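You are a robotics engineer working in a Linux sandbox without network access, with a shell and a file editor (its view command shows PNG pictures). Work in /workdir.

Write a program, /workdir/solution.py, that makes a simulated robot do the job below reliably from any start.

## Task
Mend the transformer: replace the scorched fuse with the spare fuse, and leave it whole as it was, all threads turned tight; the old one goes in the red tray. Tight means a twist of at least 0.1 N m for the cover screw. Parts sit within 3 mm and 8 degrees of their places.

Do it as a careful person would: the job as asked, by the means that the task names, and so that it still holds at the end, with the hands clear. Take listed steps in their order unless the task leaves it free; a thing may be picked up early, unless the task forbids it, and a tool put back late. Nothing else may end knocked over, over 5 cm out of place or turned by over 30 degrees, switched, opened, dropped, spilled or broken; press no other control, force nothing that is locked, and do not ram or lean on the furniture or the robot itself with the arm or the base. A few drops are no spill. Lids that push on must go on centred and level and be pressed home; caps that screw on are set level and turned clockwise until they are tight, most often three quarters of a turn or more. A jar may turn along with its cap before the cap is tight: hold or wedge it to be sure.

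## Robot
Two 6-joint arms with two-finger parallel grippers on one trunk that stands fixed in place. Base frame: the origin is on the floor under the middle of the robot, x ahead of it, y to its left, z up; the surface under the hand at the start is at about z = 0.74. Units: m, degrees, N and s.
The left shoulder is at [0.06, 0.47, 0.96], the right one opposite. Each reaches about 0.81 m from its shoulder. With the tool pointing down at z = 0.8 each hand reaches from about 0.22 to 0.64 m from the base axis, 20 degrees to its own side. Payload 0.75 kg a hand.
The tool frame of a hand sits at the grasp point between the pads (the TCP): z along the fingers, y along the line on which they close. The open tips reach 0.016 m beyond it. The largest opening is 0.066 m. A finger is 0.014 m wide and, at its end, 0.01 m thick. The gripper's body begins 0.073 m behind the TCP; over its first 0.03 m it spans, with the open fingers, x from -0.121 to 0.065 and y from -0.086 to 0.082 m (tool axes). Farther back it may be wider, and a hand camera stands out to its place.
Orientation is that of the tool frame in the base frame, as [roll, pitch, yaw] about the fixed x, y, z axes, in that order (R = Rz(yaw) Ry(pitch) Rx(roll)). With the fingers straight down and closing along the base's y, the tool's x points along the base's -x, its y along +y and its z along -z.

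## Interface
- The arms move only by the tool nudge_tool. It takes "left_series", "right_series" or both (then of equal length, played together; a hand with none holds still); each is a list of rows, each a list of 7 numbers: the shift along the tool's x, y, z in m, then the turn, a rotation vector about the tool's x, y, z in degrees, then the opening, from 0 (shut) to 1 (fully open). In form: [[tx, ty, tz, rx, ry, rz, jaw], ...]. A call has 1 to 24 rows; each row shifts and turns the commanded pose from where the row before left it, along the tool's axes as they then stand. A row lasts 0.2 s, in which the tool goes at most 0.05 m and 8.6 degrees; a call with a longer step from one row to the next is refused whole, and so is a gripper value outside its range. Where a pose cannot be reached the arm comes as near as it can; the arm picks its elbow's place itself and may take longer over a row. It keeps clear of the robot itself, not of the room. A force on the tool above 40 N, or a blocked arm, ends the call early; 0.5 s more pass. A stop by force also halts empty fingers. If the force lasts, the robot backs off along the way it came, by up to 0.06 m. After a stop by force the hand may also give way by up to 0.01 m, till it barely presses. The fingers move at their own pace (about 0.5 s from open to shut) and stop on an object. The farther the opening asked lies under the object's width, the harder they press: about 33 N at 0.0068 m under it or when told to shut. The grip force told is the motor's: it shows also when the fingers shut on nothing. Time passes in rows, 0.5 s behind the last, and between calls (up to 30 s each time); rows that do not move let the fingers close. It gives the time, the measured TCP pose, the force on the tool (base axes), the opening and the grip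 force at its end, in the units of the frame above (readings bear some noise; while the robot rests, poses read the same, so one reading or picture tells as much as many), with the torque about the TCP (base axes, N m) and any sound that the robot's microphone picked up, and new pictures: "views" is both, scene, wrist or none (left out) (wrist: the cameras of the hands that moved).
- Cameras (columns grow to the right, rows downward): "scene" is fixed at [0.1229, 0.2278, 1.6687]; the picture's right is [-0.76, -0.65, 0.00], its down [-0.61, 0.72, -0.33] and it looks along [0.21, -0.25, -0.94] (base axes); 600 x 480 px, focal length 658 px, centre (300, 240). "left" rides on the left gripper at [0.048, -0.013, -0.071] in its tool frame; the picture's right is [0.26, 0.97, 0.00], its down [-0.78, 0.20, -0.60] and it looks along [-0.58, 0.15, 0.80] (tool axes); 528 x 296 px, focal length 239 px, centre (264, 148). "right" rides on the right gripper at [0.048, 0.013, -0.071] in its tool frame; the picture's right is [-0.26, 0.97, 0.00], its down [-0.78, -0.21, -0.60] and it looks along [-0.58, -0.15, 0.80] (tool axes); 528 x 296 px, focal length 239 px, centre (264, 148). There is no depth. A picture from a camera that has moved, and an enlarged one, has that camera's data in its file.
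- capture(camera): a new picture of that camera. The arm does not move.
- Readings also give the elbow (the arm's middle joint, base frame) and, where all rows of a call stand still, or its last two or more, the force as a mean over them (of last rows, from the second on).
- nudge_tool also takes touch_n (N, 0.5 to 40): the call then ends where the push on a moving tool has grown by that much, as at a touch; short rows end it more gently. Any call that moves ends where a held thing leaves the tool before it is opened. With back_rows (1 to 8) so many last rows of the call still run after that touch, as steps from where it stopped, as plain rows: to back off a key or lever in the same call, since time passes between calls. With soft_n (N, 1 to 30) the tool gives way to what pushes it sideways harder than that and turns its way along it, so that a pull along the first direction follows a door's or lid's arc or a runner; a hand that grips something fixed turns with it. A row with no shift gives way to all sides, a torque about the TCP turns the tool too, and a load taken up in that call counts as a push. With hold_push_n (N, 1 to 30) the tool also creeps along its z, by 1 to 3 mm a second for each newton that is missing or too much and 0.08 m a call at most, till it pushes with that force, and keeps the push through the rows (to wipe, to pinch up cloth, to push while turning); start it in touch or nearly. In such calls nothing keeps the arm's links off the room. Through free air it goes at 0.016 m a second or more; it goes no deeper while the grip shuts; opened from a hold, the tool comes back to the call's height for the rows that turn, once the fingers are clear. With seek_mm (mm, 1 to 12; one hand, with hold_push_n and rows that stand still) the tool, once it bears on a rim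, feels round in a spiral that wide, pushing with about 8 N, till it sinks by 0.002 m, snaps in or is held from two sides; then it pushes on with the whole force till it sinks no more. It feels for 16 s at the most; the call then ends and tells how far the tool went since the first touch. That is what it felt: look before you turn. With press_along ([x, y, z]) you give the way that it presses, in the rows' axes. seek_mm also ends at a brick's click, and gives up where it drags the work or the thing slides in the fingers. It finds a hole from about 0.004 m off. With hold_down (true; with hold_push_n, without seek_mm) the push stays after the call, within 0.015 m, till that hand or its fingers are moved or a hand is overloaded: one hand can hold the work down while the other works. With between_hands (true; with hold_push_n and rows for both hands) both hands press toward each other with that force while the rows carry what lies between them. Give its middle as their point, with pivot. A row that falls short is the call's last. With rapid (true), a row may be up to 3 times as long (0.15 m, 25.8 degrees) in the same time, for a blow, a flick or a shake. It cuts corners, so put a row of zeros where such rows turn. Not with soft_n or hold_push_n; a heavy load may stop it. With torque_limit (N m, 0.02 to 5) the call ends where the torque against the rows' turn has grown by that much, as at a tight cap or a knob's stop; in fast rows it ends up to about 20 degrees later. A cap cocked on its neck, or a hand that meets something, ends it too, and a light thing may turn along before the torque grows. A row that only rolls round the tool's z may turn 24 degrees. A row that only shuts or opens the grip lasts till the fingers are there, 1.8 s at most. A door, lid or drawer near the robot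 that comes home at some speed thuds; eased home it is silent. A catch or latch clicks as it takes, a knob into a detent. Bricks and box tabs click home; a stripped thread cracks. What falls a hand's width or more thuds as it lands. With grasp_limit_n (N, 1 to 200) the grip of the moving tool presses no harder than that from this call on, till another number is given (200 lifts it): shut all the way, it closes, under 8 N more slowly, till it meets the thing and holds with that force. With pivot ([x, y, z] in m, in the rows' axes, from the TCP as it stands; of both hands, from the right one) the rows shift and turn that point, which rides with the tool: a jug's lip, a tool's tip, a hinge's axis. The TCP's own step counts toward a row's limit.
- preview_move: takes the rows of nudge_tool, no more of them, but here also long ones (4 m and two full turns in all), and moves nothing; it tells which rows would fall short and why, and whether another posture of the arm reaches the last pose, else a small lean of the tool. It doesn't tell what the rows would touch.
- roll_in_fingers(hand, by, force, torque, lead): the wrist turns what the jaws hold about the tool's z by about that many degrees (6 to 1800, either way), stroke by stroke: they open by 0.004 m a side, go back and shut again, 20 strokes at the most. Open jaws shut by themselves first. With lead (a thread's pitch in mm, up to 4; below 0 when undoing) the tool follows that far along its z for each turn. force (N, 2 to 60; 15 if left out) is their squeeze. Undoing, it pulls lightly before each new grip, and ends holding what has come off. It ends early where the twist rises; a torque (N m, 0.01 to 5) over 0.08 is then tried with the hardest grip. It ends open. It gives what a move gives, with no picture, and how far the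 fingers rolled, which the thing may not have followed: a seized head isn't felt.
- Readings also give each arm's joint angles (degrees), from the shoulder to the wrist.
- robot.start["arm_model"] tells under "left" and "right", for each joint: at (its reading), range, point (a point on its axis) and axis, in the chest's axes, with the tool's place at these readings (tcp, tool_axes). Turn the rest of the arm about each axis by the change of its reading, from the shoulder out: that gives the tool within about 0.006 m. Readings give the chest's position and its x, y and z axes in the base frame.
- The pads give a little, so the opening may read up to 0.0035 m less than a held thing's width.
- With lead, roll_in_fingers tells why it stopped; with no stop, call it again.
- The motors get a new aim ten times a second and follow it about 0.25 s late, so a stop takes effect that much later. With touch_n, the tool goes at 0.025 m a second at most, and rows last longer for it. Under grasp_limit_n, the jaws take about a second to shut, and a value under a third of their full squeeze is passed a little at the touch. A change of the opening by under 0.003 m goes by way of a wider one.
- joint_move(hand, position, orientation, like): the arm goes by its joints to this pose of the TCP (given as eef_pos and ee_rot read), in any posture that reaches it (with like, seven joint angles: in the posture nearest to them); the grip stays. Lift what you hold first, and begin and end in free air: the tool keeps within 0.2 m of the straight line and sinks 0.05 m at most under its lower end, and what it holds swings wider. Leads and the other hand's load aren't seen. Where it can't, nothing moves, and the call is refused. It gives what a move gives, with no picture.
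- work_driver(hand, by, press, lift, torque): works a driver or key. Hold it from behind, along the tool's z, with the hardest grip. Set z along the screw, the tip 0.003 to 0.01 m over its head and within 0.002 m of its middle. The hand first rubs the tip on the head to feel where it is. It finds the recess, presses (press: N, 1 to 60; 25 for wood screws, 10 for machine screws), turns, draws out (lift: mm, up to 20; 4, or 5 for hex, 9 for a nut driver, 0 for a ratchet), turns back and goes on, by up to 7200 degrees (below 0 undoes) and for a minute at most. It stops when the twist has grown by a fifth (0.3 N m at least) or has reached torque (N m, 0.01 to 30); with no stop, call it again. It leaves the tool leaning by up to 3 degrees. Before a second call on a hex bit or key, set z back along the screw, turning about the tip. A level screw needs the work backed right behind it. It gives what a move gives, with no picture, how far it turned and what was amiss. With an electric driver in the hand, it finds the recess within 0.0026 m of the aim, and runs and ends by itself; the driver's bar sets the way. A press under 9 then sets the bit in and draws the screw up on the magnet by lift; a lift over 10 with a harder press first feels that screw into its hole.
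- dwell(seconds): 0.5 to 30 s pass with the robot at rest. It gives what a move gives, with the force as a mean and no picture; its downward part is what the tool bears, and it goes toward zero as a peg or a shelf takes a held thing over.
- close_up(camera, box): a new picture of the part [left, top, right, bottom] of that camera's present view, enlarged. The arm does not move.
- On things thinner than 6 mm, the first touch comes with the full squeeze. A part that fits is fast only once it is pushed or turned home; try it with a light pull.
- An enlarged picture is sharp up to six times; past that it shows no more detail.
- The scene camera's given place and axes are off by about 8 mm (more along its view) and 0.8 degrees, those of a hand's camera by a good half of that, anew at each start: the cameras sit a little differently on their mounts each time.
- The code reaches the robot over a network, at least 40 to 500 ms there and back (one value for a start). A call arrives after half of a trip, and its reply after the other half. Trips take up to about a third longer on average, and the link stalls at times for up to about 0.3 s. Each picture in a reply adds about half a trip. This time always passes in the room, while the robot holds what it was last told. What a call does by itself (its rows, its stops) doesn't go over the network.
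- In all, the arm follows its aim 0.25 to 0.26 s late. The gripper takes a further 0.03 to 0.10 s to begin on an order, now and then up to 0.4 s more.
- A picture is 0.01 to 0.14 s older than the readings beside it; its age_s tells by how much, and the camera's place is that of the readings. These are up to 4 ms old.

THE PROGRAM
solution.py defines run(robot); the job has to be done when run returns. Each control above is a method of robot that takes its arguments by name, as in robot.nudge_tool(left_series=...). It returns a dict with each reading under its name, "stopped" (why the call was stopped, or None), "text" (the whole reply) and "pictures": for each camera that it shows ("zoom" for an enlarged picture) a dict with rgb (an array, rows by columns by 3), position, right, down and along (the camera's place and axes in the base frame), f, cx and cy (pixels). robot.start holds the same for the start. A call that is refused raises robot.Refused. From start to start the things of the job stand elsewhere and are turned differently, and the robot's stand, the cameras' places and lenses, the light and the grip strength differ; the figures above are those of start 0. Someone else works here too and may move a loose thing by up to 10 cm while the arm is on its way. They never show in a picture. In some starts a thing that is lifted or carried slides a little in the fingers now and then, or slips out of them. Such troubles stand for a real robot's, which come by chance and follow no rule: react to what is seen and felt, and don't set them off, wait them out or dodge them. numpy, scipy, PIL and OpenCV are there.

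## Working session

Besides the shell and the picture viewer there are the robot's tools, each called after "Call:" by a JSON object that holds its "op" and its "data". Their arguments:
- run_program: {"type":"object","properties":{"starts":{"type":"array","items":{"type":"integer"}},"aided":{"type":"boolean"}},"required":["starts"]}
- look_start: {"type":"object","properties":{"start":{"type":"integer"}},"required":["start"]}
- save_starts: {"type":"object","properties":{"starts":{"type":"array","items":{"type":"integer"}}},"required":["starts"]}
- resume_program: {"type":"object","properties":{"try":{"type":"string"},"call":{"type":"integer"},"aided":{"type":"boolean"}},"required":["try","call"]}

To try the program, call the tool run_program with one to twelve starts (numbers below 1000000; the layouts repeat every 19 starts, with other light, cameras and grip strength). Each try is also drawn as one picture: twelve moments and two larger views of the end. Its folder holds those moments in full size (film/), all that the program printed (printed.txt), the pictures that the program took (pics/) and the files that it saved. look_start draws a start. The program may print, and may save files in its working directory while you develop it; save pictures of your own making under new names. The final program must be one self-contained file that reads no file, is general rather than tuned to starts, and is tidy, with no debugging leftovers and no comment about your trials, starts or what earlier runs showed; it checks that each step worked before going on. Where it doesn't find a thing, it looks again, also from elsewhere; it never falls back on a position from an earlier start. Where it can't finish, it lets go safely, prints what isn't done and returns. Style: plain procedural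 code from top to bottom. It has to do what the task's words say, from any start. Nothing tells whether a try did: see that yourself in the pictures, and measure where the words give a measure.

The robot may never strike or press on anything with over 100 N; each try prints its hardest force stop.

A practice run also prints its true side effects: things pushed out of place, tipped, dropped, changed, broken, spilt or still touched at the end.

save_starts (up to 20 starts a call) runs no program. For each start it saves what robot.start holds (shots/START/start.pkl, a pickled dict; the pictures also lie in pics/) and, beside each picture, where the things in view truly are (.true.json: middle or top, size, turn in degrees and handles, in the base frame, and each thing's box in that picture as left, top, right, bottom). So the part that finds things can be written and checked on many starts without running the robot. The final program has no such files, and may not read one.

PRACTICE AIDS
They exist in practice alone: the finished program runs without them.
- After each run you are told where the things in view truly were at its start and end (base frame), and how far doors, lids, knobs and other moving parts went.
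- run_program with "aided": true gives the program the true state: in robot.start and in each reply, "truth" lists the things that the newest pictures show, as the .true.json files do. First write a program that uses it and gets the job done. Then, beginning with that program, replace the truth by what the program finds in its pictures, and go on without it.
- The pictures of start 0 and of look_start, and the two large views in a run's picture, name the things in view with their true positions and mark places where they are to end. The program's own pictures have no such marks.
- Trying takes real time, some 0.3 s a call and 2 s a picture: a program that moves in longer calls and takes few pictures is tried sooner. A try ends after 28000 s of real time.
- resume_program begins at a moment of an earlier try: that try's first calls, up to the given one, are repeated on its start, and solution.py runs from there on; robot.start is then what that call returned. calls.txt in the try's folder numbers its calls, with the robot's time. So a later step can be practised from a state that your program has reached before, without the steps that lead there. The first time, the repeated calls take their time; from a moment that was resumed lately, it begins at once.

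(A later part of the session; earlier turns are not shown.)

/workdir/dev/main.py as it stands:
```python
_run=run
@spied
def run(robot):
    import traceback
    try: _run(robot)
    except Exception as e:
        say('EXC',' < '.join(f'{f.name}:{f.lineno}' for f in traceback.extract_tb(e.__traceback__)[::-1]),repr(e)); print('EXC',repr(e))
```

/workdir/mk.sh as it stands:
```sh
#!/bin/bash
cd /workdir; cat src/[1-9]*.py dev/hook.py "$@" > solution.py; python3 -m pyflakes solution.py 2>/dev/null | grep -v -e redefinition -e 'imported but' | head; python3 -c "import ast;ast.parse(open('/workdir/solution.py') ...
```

Call:
{"op": "run_program", "data": {"starts": [71,74,77], "aided": true}}

```text
start 71: the program ran to its end; ended at 802 s after 430 calls; force stops 0; side effects: none; picture: runs/050_start71/film.png
truly, at the start (base frame, m): transformer base middle [0.408, -0.093, 0.768], turned -114.0 degrees; blue transformer cover middle [0.414, -0.08, 0.772], turned -114.0 degrees; spare fuse middle [0.403, 0.129, 0.764], turned -84.0 degrees; cover screw middle [0.414, -0.08, 0.796], turned -114.0 degrees; red tray top [0.274, 0.178, 0.744], turned -1.0 degrees; orange screwdriver middle [0.43, -0.301, 0.85], turned -122.0 degrees; wooden tool stand middle [0.433, -0.296, 0.773], turned -116.0 degrees; red tray middle [0.274, 0.178, 0.752], turned -1.0 degrees; wooden fuse rest middle [0.406, 0.111, 0.751], turned -84.0 degrees; transformer leaflet middle [0.674, -0.037, 0.873], turned -109.0 degrees
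truly, at the end (base frame, m): transformer base middle [0.416, -0.099, 0.768], turned -98.0 degrees; blue transformer cover middle [0.418, -0.085, 0.772], turned -97.0 degrees; spare fuse middle [0.413, -0.121, 0.772], turned -98.0 degrees; cover screw middle [0.418, -0.085, 0.796], turned -21.0 degrees; scorched fuse middle [0.303, 0.206, 0.749], turned -180.0 degrees; red tray top [0.274, 0.178, 0.744], turned -1.0 degrees; orange screwdriver middle [0.43, -0.301, 0.85], turned -122.0 degrees; wooden tool stand middle [0.433, -0.296, 0.773], turned -116.0 degrees; red tray middle [0.274, 0.178, 0.752], turned -1.0 degrees; wooden fuse rest middle [0.403, 0.111, 0.751], turned -83.0 degrees; cream cord switch middle [0.47, 0.6, 0.748], turned -20.0 degrees

start 74: the program ran to its end; ended at 802 s after 469 calls; force stops 0; side effects: none; picture: runs/050_start74/film.png
truly, at the start (base frame, m): transformer base middle [0.27, -0.075, 0.768], turned -117.0 degrees; blue transformer cover middle [0.276, -0.062, 0.772], turned -117.0 degrees; spare fuse middle [0.239, 0.098, 0.764], turned -83.0 degrees; red tray top [0.338, 0.14, 0.744], turned -108.0 degrees; orange screwdriver middle [0.281, -0.327, 0.85], turned -64.0 degrees; red tray middle [0.338, 0.14, 0.752], turned -108.0 degrees; wooden tool stand middle [0.279, -0.323, 0.773], turned -58.0 degrees; wooden fuse rest middle [0.242, 0.081, 0.751], turned -83.0 degrees; transformer leaflet middle [0.619, -0.046, 0.873], turned -75.0 degrees
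truly, at the end (base frame, m): transformer base middle [0.27, -0.096, 0.768], turned -101.0 degrees; blue transformer cover middle [0.272, -0.083, 0.772], turned -100.0 degrees; spare fuse middle [0.265, -0.119, 0.772], turned -101.0 degrees; cover screw middle [0.272, -0.082, 0.796], turned -28.0 degrees; scorched fuse middle [0.341, 0.142, 0.749], turned -147.0 degrees; red tray top [0.338, 0.14, 0.744], turned -108.0 degrees; orange screwdriver middle [0.281, -0.327, 0.85], turned -64.0 degrees; wooden tool stand middle [0.279, -0.323, 0.773], turned -58.0 degrees; red tray middle [0.338, 0.14, 0.752], turned -108.0 degrees; cream cord switch middle [0.42, 0.6, 0.748], turned -20.0 degrees; wooden fuse rest middle [0.242, 0.081, 0.751], turned -83.0 degrees; brown mailer right inner wall middle [0.295, 0.681, 0.741], turned to 0.0 degrees (shut 90.0, open 0.0)
truly, parts that move: brown mailer right inner wall turns from 90 (shut) to 0 (open) degrees: 0 at the start, 0 to 0 on the way, 0 at the end
bin_old_fuse: the scorched slipped out of the fingers

start 77: the program ran to its end; ended at 813 s after 473 calls; force stops 0; side effects: none; picture: runs/050_start77/film.png
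truly, at the start (base frame, m): transformer base middle [0.313, -0.034, 0.768], turned -12.0 degrees; blue transformer cover middle [0.299, -0.031, 0.772], turned -12.0 degrees; spare fuse middle [0.318, 0.114, 0.764], turned -97.0 degrees; cover screw middle [0.299, -0.031, 0.796], turned -12.0 degrees; red tray top [0.44, 0.13, 0.744], turned -90.0 degrees; orange screwdriver middle [0.471, -0.287, 0.85], turned -90.0 degrees; wooden fuse rest middle [0.317, 0.096, 0.751], turned -97.0 degrees; red tray middle [0.44, 0.13, 0.752], turned -90.0 degrees; wooden tool stand middle [0.471, -0.282, 0.773], turned -84.0 degrees; transformer leaflet middle [0.701, -0.035, 0.873], turned -82.0 degrees
truly, at the end (base frame, m): transformer base middle [0.32, -0.024, 0.768], turned 5.0 degrees; blue transformer cover middle [0.306, -0.026, 0.772], turned 6.0 degrees; spare fuse middle [0.343, -0.022, 0.772], turned -175.0 degrees; cover screw middle [0.306, -0.026, 0.796], turned 22.0 degrees; scorched fuse middle [0.455, 0.114, 0.749], turned 61.0 degrees; red tray top [0.44, 0.13, 0.744], turned -90.0 degrees; orange screwdriver middle [0.471, -0.287, 0.85], turned -90.0 degrees; wooden tool stand middle [0.471, -0.282, 0.773], turned -84.0 degrees; wooden fuse rest middle [0.317, 0.098, 0.751], turned -98.0 degrees; red tray middle [0.44, 0.13, 0.752], turned -90.0 degrees
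```

```bash
cd /workdir && ./mk.sh dev/main.py
```

```text
(no output)
```

Call:
{"op": "run_program", "data": {"starts": [78,79,80,81,82,83,84,85,86,87,88,89], "aided": true}}

```text
start 78: the program ran to its end; ended at 902 s after 555 calls; force stops 0; side effects: none; picture: runs/051_start78/film.png
truly, at the start (base frame, m): transformer base middle [0.3, -0.183, 0.768], turned -86.0 degrees; blue transformer cover middle [0.299, -0.169, 0.772], turned -86.0 degrees; spare fuse middle [0.225, 0.092, 0.764], turned -90.0 degrees; cover screw middle [0.299, -0.169, 0.796], turned -86.0 degrees; red tray top [0.357, -0.023, 0.744], turned -18.0 degrees; red tray middle [0.357, -0.023, 0.752], turned -18.0 degrees; orange screwdriver middle [0.432, -0.26, 0.85], turned -77.0 degrees; wooden fuse rest middle [0.225, 0.074, 0.751], turned -90.0 degrees; wooden tool stand middle [0.431, -0.255, 0.773], turned -71.0 degrees; transformer leaflet middle [0.662, -0.046, 0.873], turned -88.0 degrees
truly, at the end (base frame, m): transformer base middle [0.302, -0.184, 0.768], turned -88.0 degrees; blue transformer cover middle [0.302, -0.171, 0.772], turned -89.0 degrees; spare fuse middle [0.303, -0.207, 0.772], turned -88.0 degrees; cover screw middle [0.302, -0.17, 0.796], turned 70.0 degrees; scorched fuse middle [0.355, -0.018, 0.749], turned -126.0 degrees; red tray top [0.357, -0.023, 0.744], turned -18.0 degrees; orange screwdriver middle [0.432, -0.26, 0.85], turned -77.0 degrees; wooden tool stand middle [0.431, -0.255, 0.773], turned -71.0 degrees; cream cord switch middle [0.42, 0.6, 0.748], turned -20.0 degrees; wooden fuse rest middle [0.248, 0.067, 0.751], turned -91.0 degrees
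truly, parts that move: brown mailer right inner wall turns from 90 (shut) to 0 (open) degrees: 0 at the start, 0 to 0 on the way, 0 at the end

start 79: the program ran to its end; ended at 1061 s after 508 calls; force stops 0; side effects: none; picture: runs/051_start79/film.png
truly, at the start (base frame, m): transformer base middle [0.349, -0.131, 0.768], turned -126.0 degrees; blue transformer cover middle [0.357, -0.12, 0.772], turned -126.0 degrees; spare fuse middle [0.291, 0.144, 0.764], turned -82.0 degrees; cover screw middle [0.357, -0.12, 0.796], turned -126.0 degrees; red tray top [0.392, 0.099, 0.744], turned -173.0 degrees; wooden fuse rest middle [0.294, 0.127, 0.751], turned -82.0 degrees; orange screwdriver middle [0.461, -0.312, 0.85], turned -128.0 degrees; red tray middle [0.392, 0.099, 0.752], turned -173.0 degrees; wooden tool stand middle [0.465, -0.307, 0.773], turned -122.0 degrees
truly, at the end (base frame, m): transformer base middle [0.335, -0.142, 0.768], turned -131.0 degrees; blue transformer cover middle [0.345, -0.131, 0.772], turned -131.0 degrees; spare fuse middle [0.32, -0.159, 0.772], turned 49.0 degrees; cover screw middle [0.345, -0.131, 0.796], turned -69.0 degrees; scorched fuse middle [0.404, 0.099, 0.749], turned -120.0 degrees; red tray top [0.392, 0.099, 0.744], turned -173.0 degrees; orange screwdriver middle [0.461, -0.312, 0.85], turned -128.0 degrees; wooden tool stand middle [0.465, -0.307, 0.773], turned -122.0 degrees; wooden fuse rest middle [0.292, 0.126, 0.751], turned -82.0 degrees; red tray middle [0.392, 0.099, 0.752], turned -173.0 degrees; cream cord switch middle [0.47, 0.6, 0.748], turned -20.0 degrees
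fit_spare: the spare is not where it was

start 80: the program ran to its end; ended at 720 s after 431 calls; force stops 0; side effects: none; picture: runs/051_start80/film.png
truly, at the start (base frame, m): transformer base middle [0.333, -0.075, 0.768], turned -119.0 degrees; blue transformer cover middle [0.34, -0.063, 0.772], turned -119.0 degrees; spare fuse middle [0.277, 0.166, 0.764], turned -92.0 degrees; cover screw middle [0.34, -0.063, 0.796], turned -119.0 degrees; red tray top [0.44, 0.13, 0.744], turned -90.0 degrees; orange screwdriver middle [0.452, -0.318, 0.85], turned -123.0 degrees; wooden fuse rest middle [0.277, 0.148, 0.751], turned -92.0 degrees; red tray middle [0.44, 0.13, 0.752], turned -90.0 degrees; wooden tool stand middle [0.455, -0.314, 0.773], turned -117.0 degrees
truly, at the end (base frame, m): transformer base middle [0.327, -0.072, 0.768], turned -126.0 degrees; blue transformer cover middle [0.336, -0.061, 0.772], turned -126.0 degrees; spare fuse middle [0.314, -0.09, 0.772], turned -126.0 degrees; cover screw middle [0.335, -0.061, 0.796], turned -46.0 degrees; scorched fuse middle [0.449, 0.117, 0.749], turned -127.0 degrees; red tray top [0.44, 0.13, 0.744], turned -90.0 degrees; orange screwdriver middle [0.452, -0.318, 0.85], turned -123.0 degrees; wooden tool stand middle [0.455, -0.314, 0.773], turned -117.0 degrees; wooden fuse rest middle [0.274, 0.149, 0.751], turned -93.0 degrees; red tray middle [0.44, 0.13, 0.752], turned -90.0 degrees

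start 81: the program ran to its end; ended at 853 s after 508 calls; force stops 1, the hardest at 40 N; side effects: none; picture: runs/051_start81/film.png
truly, at the start (base frame, m): transformer base middle [0.529, -0.142, 0.768], turned -79.0 degrees; blue transformer cover middle [0.526, -0.128, 0.772], turned -79.0 degrees; spare fuse middle [0.369, 0.029, 0.764], turned -69.0 degrees; cover screw middle [0.526, -0.128, 0.796], turned -79.0 degrees; red tray top [0.54, 0.08, 0.744], turned -90.0 degrees; orange screwdriver middle [0.43, -0.324, 0.85], turned -134.0 degrees; wooden tool stand middle [0.433, -0.32, 0.773], turned -128.0 degrees; wooden fuse rest middle [0.376, 0.013, 0.751], turned -69.0 degrees; red tray middle [0.54, 0.08, 0.752], turned -90.0 degrees
truly, at the end (base frame, m): transformer base middle [0.536, -0.14, 0.768], turned -85.0 degrees; blue transformer cover middle [0.535, -0.126, 0.772], turned -85.0 degrees; cover screw middle [0.535, -0.126, 0.796], turned -144.0 degrees; scorched fuse middle [0.541, 0.074, 0.749], turned -37.0 degrees; red tray top [0.54, 0.08, 0.744], turned -90.0 degrees; orange screwdriver middle [0.43, -0.324, 0.85], turned -134.0 degrees; wooden tool stand middle [0.433, -0.32, 0.773], turned -128.0 degrees

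start 82: the program ran to its end; ended at 974 s after 521 calls; force stops 0; side effects: none; picture: runs/051_start82/film.png
truly, at the start (base frame, m): transformer base middle [0.356, -0.281, 0.768], turned -75.0 degrees; blue transformer cover middle [0.353, -0.268, 0.772], turned -75.0 degrees; spare fuse middle [0.402, 0.047, 0.764], turned -105.0 degrees; cover screw middle [0.353, -0.268, 0.796], turned -75.0 degrees; red tray top [0.451, -0.096, 0.744], turned -19.0 degrees; wooden fuse rest middle [0.398, 0.03, 0.751], turned -105.0 degrees; red tray middle [0.451, -0.096, 0.752], turned -19.0 degrees; orange screwdriver middle [0.506, -0.328, 0.85], turned -71.0 degrees; wooden tool stand middle [0.504, -0.323, 0.773], turned -65.0 degrees
truly, at the end (base frame, m): transformer base middle [0.358, -0.296, 0.768], turned -76.0 degrees; blue transformer cover middle [0.355, -0.283, 0.772], turned -77.0 degrees; spare fuse middle [0.364, -0.319, 0.772], turned -76.0 degrees; cover screw middle [0.355, -0.282, 0.796], turned 67.0 degrees; scorched fuse middle [0.451, -0.094, 0.749], turned -136.0 degrees; red tray top [0.451, -0.096, 0.744], turned -19.0 degrees; orange screwdriver middle [0.506, -0.328, 0.85], turned -71.0 degrees; wooden tool stand middle [0.504, -0.323, 0.773], turned -65.0 degrees; brown mailer right inner wall middle [0.395, 0.581, 0.741], turned to 0.0 degrees (shut 90.0, open 0.0); brown mailer right wall top middle [0.395, 0.62, 0.741], turned to 0.0 degrees (shut 90.0, open 0.0); cream cord switch middle [0.52, 0.5, 0.748], turned -20.0 degrees; brown mailer right front ear middle [0.298, 0.672, 0.741], turned to -0.0 degrees (shut 90.0, open 0.0); red tray middle [0.451, -0.096, 0.752], turned -19.0 degrees
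truly, parts that move: brown mailer right inner wall turns from 90 (shut) to 0 (open) degrees: 0 at the start, 0 to 0 on the way, 0 at the end; brown mailer right wall top turns from 90 (shut) to 0 (open) degrees: 0 at the start, 0 to 0 on the way, 0 at the end; brown mailer right front ear turns from 90 (shut) to 0 (open) degrees: -0 at the start, -0 to -0 on the way, -0 at the end
fit_spare: the spare is not where it was

start 83: the program ran to its end; ended at 857 s after 521 calls; force stops 0; side effects: none; picture: runs/051_start83/film.png
truly, at the start (base frame, m): transformer base middle [0.514, -0.155, 0.768], turned -154.0 degrees; blue transformer cover middle [0.526, -0.149, 0.772], turned -154.0 degrees; spare fuse middle [0.437, 0.012, 0.764], turned -83.0 degrees; cover screw middle [0.526, -0.149, 0.796], turned -154.0 degrees; red tray top [0.54, 0.03, 0.744], turned -90.0 degrees; orange screwdriver middle [0.41, -0.33, 0.85], turned -101.0 degrees; wooden tool stand middle [0.411, -0.325, 0.773], turned -95.0 degrees; wooden fuse rest middle [0.44, -0.005, 0.751], turned -83.0 degrees; red tray middle [0.54, 0.03, 0.752], turned -90.0 degrees
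truly, at the end (base frame, m): transformer base middle [0.506, -0.155, 0.768], turned -154.0 degrees; blue transformer cover middle [0.519, -0.15, 0.772], turned -154.0 degrees; spare fuse middle [0.485, -0.166, 0.772], turned -154.0 degrees; cover screw middle [0.519, -0.149, 0.796], turned -82.0 degrees; scorched fuse middle [0.544, 0.041, 0.749], turned -133.0 degrees; red tray top [0.54, 0.03, 0.744], turned -90.0 degrees; orange screwdriver middle [0.41, -0.33, 0.85], turned -101.0 degrees; wooden tool stand middle [0.411, -0.325, 0.773], turned -95.0 degrees
truly, parts that move: brown mailer right inner wall turns from 90 (shut) to 0 (open) degrees: 0 at the start, 0 to 0 on the way, 0 at the end

start 84: the program ran to its end; ended at 773 s after 475 calls; force stops 0; side effects: none; picture: runs/051_start84/film.png
truly, at the start (base frame, m): transformer base middle [0.295, -0.054, 0.768], turned -95.0 degrees; blue transformer cover middle [0.296, -0.04, 0.772], turned -95.0 degrees; spare fuse middle [0.425, 0.104, 0.764], turned -76.0 degrees; cover screw middle [0.296, -0.04, 0.796], turned -95.0 degrees; red tray top [0.412, -0.072, 0.744], turned 70.0 degrees; orange screwdriver middle [0.376, -0.316, 0.85], turned -84.0 degrees; wooden tool stand middle [0.375, -0.311, 0.773], turned -78.0 degrees; red tray middle [0.412, -0.072, 0.752], turned 70.0 degrees; wooden fuse rest middle [0.43, 0.087, 0.751], turned -76.0 degrees; transformer leaflet middle [0.74, -0.047, 0.873], turned -85.0 degrees
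truly, at the end (base frame, m): transformer base middle [0.293, -0.058, 0.768], turned -96.0 degrees; blue transformer cover middle [0.294, -0.044, 0.772], turned -97.0 degrees; spare fuse middle [0.29, -0.081, 0.772], turned -96.0 degrees; cover screw middle [0.294, -0.044, 0.796], turned -28.0 degrees; scorched fuse middle [0.416, -0.065, 0.749], turned -130.0 degrees; red tray top [0.412, -0.072, 0.744], turned 70.0 degrees; orange screwdriver middle [0.376, -0.316, 0.85], turned -84.0 degrees; wooden tool stand middle [0.375, -0.311, 0.773], turned -78.0 degrees; wooden fuse rest middle [0.43, 0.087, 0.751], turned -76.0 degrees

start 85: the program ran to its end; ended at 846 s after 463 calls; force stops 0; side effects: none; picture: runs/051_start85/film.png
truly, at the start (base frame, m): transformer base middle [0.314, -0.186, 0.768], turned -79.0 degrees; blue transformer cover middle [0.312, -0.173, 0.772], turned -79.0 degrees; spare fuse middle [0.265, 0.098, 0.764], turned -105.0 degrees; cover screw middle [0.312, -0.173, 0.796], turned -79.0 degrees; red tray top [0.404, 0.005, 0.744], turned -35.0 degrees; orange screwdriver middle [0.291, -0.383, 0.85], turned -68.0 degrees; wooden tool stand middle [0.289, -0.378, 0.773], turned -62.0 degrees; red tray middle [0.404, 0.005, 0.752], turned -35.0 degrees; wooden fuse rest middle [0.261, 0.08, 0.751], turned -105.0 degrees; transformer leaflet middle [0.659, -0.129, 0.873], turned -82.0 degrees
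truly, at the end (base frame, m): transformer base middle [0.313, -0.185, 0.768], turned -80.0 degrees; blue transformer cover middle [0.311, -0.172, 0.772], turned -80.0 degrees; spare fuse middle [0.317, -0.208, 0.772], turned -80.0 degrees; cover screw middle [0.311, -0.172, 0.796], turned -8.0 degrees; scorched fuse middle [0.409, 0.015, 0.749], turned -124.0 degrees; red tray top [0.404, 0.005, 0.744], turned -35.0 degrees; orange screwdriver middle [0.291, -0.383, 0.85], turned -68.0 degrees; wooden tool stand middle [0.289, -0.378, 0.773], turned -62.0 degrees; wooden fuse rest middle [0.263, 0.08, 0.751], turned -106.0 degrees

start 86: the program ran to its end; ended at 757 s after 449 calls; force stops 0; side effects: none; picture: runs/051_start86/film.png
truly, at the start (base frame, m): transformer base middle [0.283, -0.21, 0.768], turned -112.0 degrees; blue transformer cover middle [0.288, -0.197, 0.772], turned -112.0 degrees; spare fuse middle [0.244, -0.001, 0.764], turned -100.0 degrees; cover screw middle [0.288, -0.197, 0.796], turned -112.0 degrees; red tray top [0.347, -0.044, 0.744], turned -88.0 degrees; orange screwdriver middle [0.295, -0.407, 0.85], turned -113.0 degrees; wooden fuse rest middle [0.242, -0.019, 0.751], turned -100.0 degrees; red tray middle [0.347, -0.044, 0.752], turned -88.0 degrees; wooden tool stand middle [0.297, -0.402, 0.773], turned -107.0 degrees; transformer leaflet middle [0.599, -0.067, 0.873], turned -98.0 degrees
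truly, at the end (base frame, m): transformer base middle [0.289, -0.203, 0.768], turned -114.0 degrees; blue transformer cover middle [0.295, -0.191, 0.772], turned -114.0 degrees; spare fuse middle [0.279, -0.224, 0.772], turned -114.0 degrees; cover screw middle [0.295, -0.191, 0.796], turned 27.0 degrees; scorched fuse middle [0.354, -0.046, 0.749], turned -126.0 degrees; red tray top [0.347, -0.044, 0.744], turned -88.0 degrees; orange screwdriver middle [0.295, -0.407, 0.85], turned -113.0 degrees; wooden tool stand middle [0.297, -0.402, 0.773], turned -107.0 degrees; cream cord switch middle [0.42, 0.55, 0.748], turned -20.0 degrees; brown mailer right inner wall middle [0.295, 0.631, 0.741], turned to 0.0 degrees (shut 90.0, open 0.0); brown mailer right wall top middle [0.295, 0.67, 0.741], turned to 0.0 degrees (shut 90.0, open 0.0)
truly, parts that move: brown mailer right inner wall turns from 90 (shut) to 0 (open) degrees: 0 at the start, 0 to 0 on the way, 0 at the end; brown mailer right wall top turns from 90 (shut) to 0 (open) degrees: 0 at the start, 0 to 0 on the way, 0 at the end
open_transformer: the cover meets something on its way down

start 87: the program ran to its end; ended at 708 s after 452 calls; force stops 1, the hardest at 40 N; side effects: none; picture: runs/051_start87/film.png
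truly, at the start (base frame, m): transformer base middle [0.451, -0.101, 0.768], turned -116.0 degrees; blue transformer cover middle [0.457, -0.089, 0.772], turned -116.0 degrees; spare fuse middle [0.34, 0.084, 0.764], turned -98.0 degrees; cover screw middle [0.457, -0.089, 0.796], turned -116.0 degrees; red tray top [0.321, -0.056, 0.744], turned 91.0 degrees; orange screwdriver middle [0.464, -0.275, 0.85], turned -129.0 degrees; wooden tool stand middle [0.467, -0.271, 0.773], turned -123.0 degrees; red tray middle [0.321, -0.056, 0.752], turned 91.0 degrees; wooden fuse rest middle [0.339, 0.066, 0.751], turned -98.0 degrees; transformer leaflet middle [0.695, -0.025, 0.873], turned -73.0 degrees
truly, at the end (base frame, m): transformer base middle [0.448, -0.113, 0.768], turned -116.0 degrees; blue transformer cover middle [0.454, -0.101, 0.772], turned -116.0 degrees; spare fuse middle [0.438, -0.134, 0.772], turned -116.0 degrees; cover screw middle [0.454, -0.101, 0.796], turned -38.0 degrees; scorched fuse middle [0.318, -0.047, 0.749], turned -121.0 degrees; red tray top [0.321, -0.056, 0.744], turned 91.0 degrees; orange screwdriver middle [0.464, -0.275, 0.85], turned -129.0 degrees; wooden tool stand middle [0.467, -0.271, 0.773], turned -123.0 degrees; wooden fuse rest middle [0.339, 0.066, 0.751], turned -98.0 degrees; red tray middle [0.321, -0.056, 0.752], turned 91.0 degrees
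fit_spare: the fingers missed the spare fuse

start 88: the program ran to its end; ended at 1004 s after 569 calls; force stops 5, the hardest at 40 N; side effects: none; picture: runs/051_start88/film.png
truly, at the start (base frame, m): transformer base middle [0.242, -0.225, 0.768], turned -82.0 degrees; blue transformer cover middle [0.24, -0.211, 0.772], turned -82.0 degrees; spare fuse middle [0.319, 0.141, 0.764], turned -111.0 degrees; cover screw middle [0.24, -0.211, 0.796], turned -82.0 degrees; red tray top [0.351, -0.036, 0.744], turned -117.0 degrees; red tray middle [0.351, -0.036, 0.752], turned -117.0 degrees; wooden fuse rest middle [0.313, 0.124, 0.751], turned -111.0 degrees; orange screwdriver middle [0.404, -0.3, 0.85], turned -73.0 degrees; wooden tool stand middle [0.402, -0.295, 0.773], turned -67.0 degrees; transformer leaflet middle [0.609, -0.085, 0.873], turned -93.0 degrees
truly, at the end (base frame, m): transformer base middle [0.239, -0.225, 0.768], turned -87.0 degrees; blue transformer cover middle [0.238, -0.211, 0.772], turned -87.0 degrees; spare fuse middle [0.24, -0.248, 0.772], turned 93.0 degrees; cover screw middle [0.239, -0.211, 0.796], turned 85.0 degrees; scorched fuse middle [0.351, -0.031, 0.749], turned -128.0 degrees; red tray top [0.351, -0.036, 0.744], turned -117.0 degrees; orange screwdriver middle [0.404, -0.3, 0.85], turned -73.0 degrees; wooden tool stand middle [0.402, -0.295, 0.773], turned -67.0 degrees; wooden fuse rest middle [0.311, 0.125, 0.751], turned -110.0 degrees

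start 89: the program ran to its end; ended at 684 s after 455 calls; force stops 0; side effects: none; picture: runs/051_start89/film.png
truly, at the start (base frame, m): transformer base middle [0.284, -0.315, 0.768], turned -72.0 degrees; blue transformer cover middle [0.279, -0.302, 0.772], turned -72.0 degrees; spare fuse middle [0.224, -0.074, 0.764], turned -97.0 degrees; red tray top [0.44, -0.02, 0.744], turned -90.0 degrees; wooden fuse rest middle [0.223, -0.092, 0.751], turned -97.0 degrees; red tray middle [0.44, -0.02, 0.752], turned -90.0 degrees; orange screwdriver middle [0.445, -0.488, 0.85], turned -122.0 degrees; wooden tool stand middle [0.448, -0.483, 0.773], turned -116.0 degrees; transformer leaflet middle [0.649, -0.125, 0.873], turned -77.0 degrees
truly, at the end (base frame, m): transformer base middle [0.282, -0.314, 0.768], turned -74.0 degrees; blue transformer cover middle [0.278, -0.301, 0.772], turned -74.0 degrees; spare fuse middle [0.288, -0.335, 0.772], turned -74.0 degrees; cover screw middle [0.278, -0.3, 0.796], turned 6.0 degrees; scorched fuse middle [0.447, -0.018, 0.749], turned -129.0 degrees; red tray top [0.44, -0.02, 0.744], turned -90.0 degrees; orange screwdriver middle [0.445, -0.488, 0.85], turned -122.0 degrees; wooden tool stand middle [0.448, -0.483, 0.773], turned -116.0 degrees; brown mailer right inner wall middle [0.345, 0.581, 0.741], turned to 0.0 degrees (shut 90.0, open 0.0); cream cord switch middle [0.47, 0.5, 0.748], turned -20.0 degrees; wooden fuse rest middle [0.258, -0.088, 0.751], turned -97.0 degrees; brown mailer right wall top middle [0.345, 0.62, 0.741], turned to 0.0 degrees (shut 90.0, open 0.0); brown mailer right front ear middle [0.248, 0.672, 0.741], turned to -0.0 degrees (shut 90.0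, open 0.0); brown mailer right outer wall middle [0.345, 0.66, 0.741], turned to -0.0 degrees (shut 90.0, open 0.0)
truly, parts that move: brown mailer right inner wall turns from 90 (shut) to 0 (open) degrees: 0 at the start, 0 to 0 on the way, 0 at the end; brown mailer right wall top turns from 90 (shut) to 0 (open) degrees: 0 at the start, 0 to 0 on the way, 0 at the end; brown mailer right front ear turns from 90 (shut) to 0 (open) degrees: -0 at the start, -0 to -0 on the way, -0 at the end; brown mailer right outer wall turns from 90 (shut) to 0 (open) degrees: -0 at the start, -0 to -0 on the way, -0 at the end
tighten_screw: the cover screw is not to be seen
```

```bash
cd /workdir; ls; cat final.sh; wc -l src/*.py; ls runs 2>/dev/null | tail -5; cat dev/lg.sh
```

```text
dev
final.sh
mk.sh
pics
runs
shots
solution.py
src
start0
tmp
#!/bin/bash
cd /workdir; cat src/[1-9]*.py | grep -v '#D$' > solution.py
python3 -c "import ast;ast.parse(open('/workdir/solution.py').read())" && python3 -m pyflakes solution.py 2>&1 | head; wc solution.py
   82 src/10_geom.py
   65 src/20_models.py
  225 src/30_vision.py
   88 src/40_detect.py
  226 src/50_arm.py
  224 src/60_plan.py
  168 src/65_look.py
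  175 src/70_screw.py
  212 src/75_cover.py
  328 src/80_fuse.py
  107 src/90_run.py
 1900 total
051_start85
051_start86
051_start87
051_start88
051_start89
#!/bin/bash
# lg.sh run [grep pattern]
f=$(ls -d /workdir/runs/$1*/ | head -1)out.txt
grep -E "${2:-.}" $f | sed -E 's/ t0\]/]/g; s/ +/ /g; s/\[ /[/g; s/ \]/]/g; s/np.(float|int)64//g; s/STOPPED stopped in row/STOP/; s/; the commanded pose is now the measured one//; s/\(the readings are from after the stop\)//; s/([ \[-])0\./\1./g' | cut -c1-${3:-200}
```

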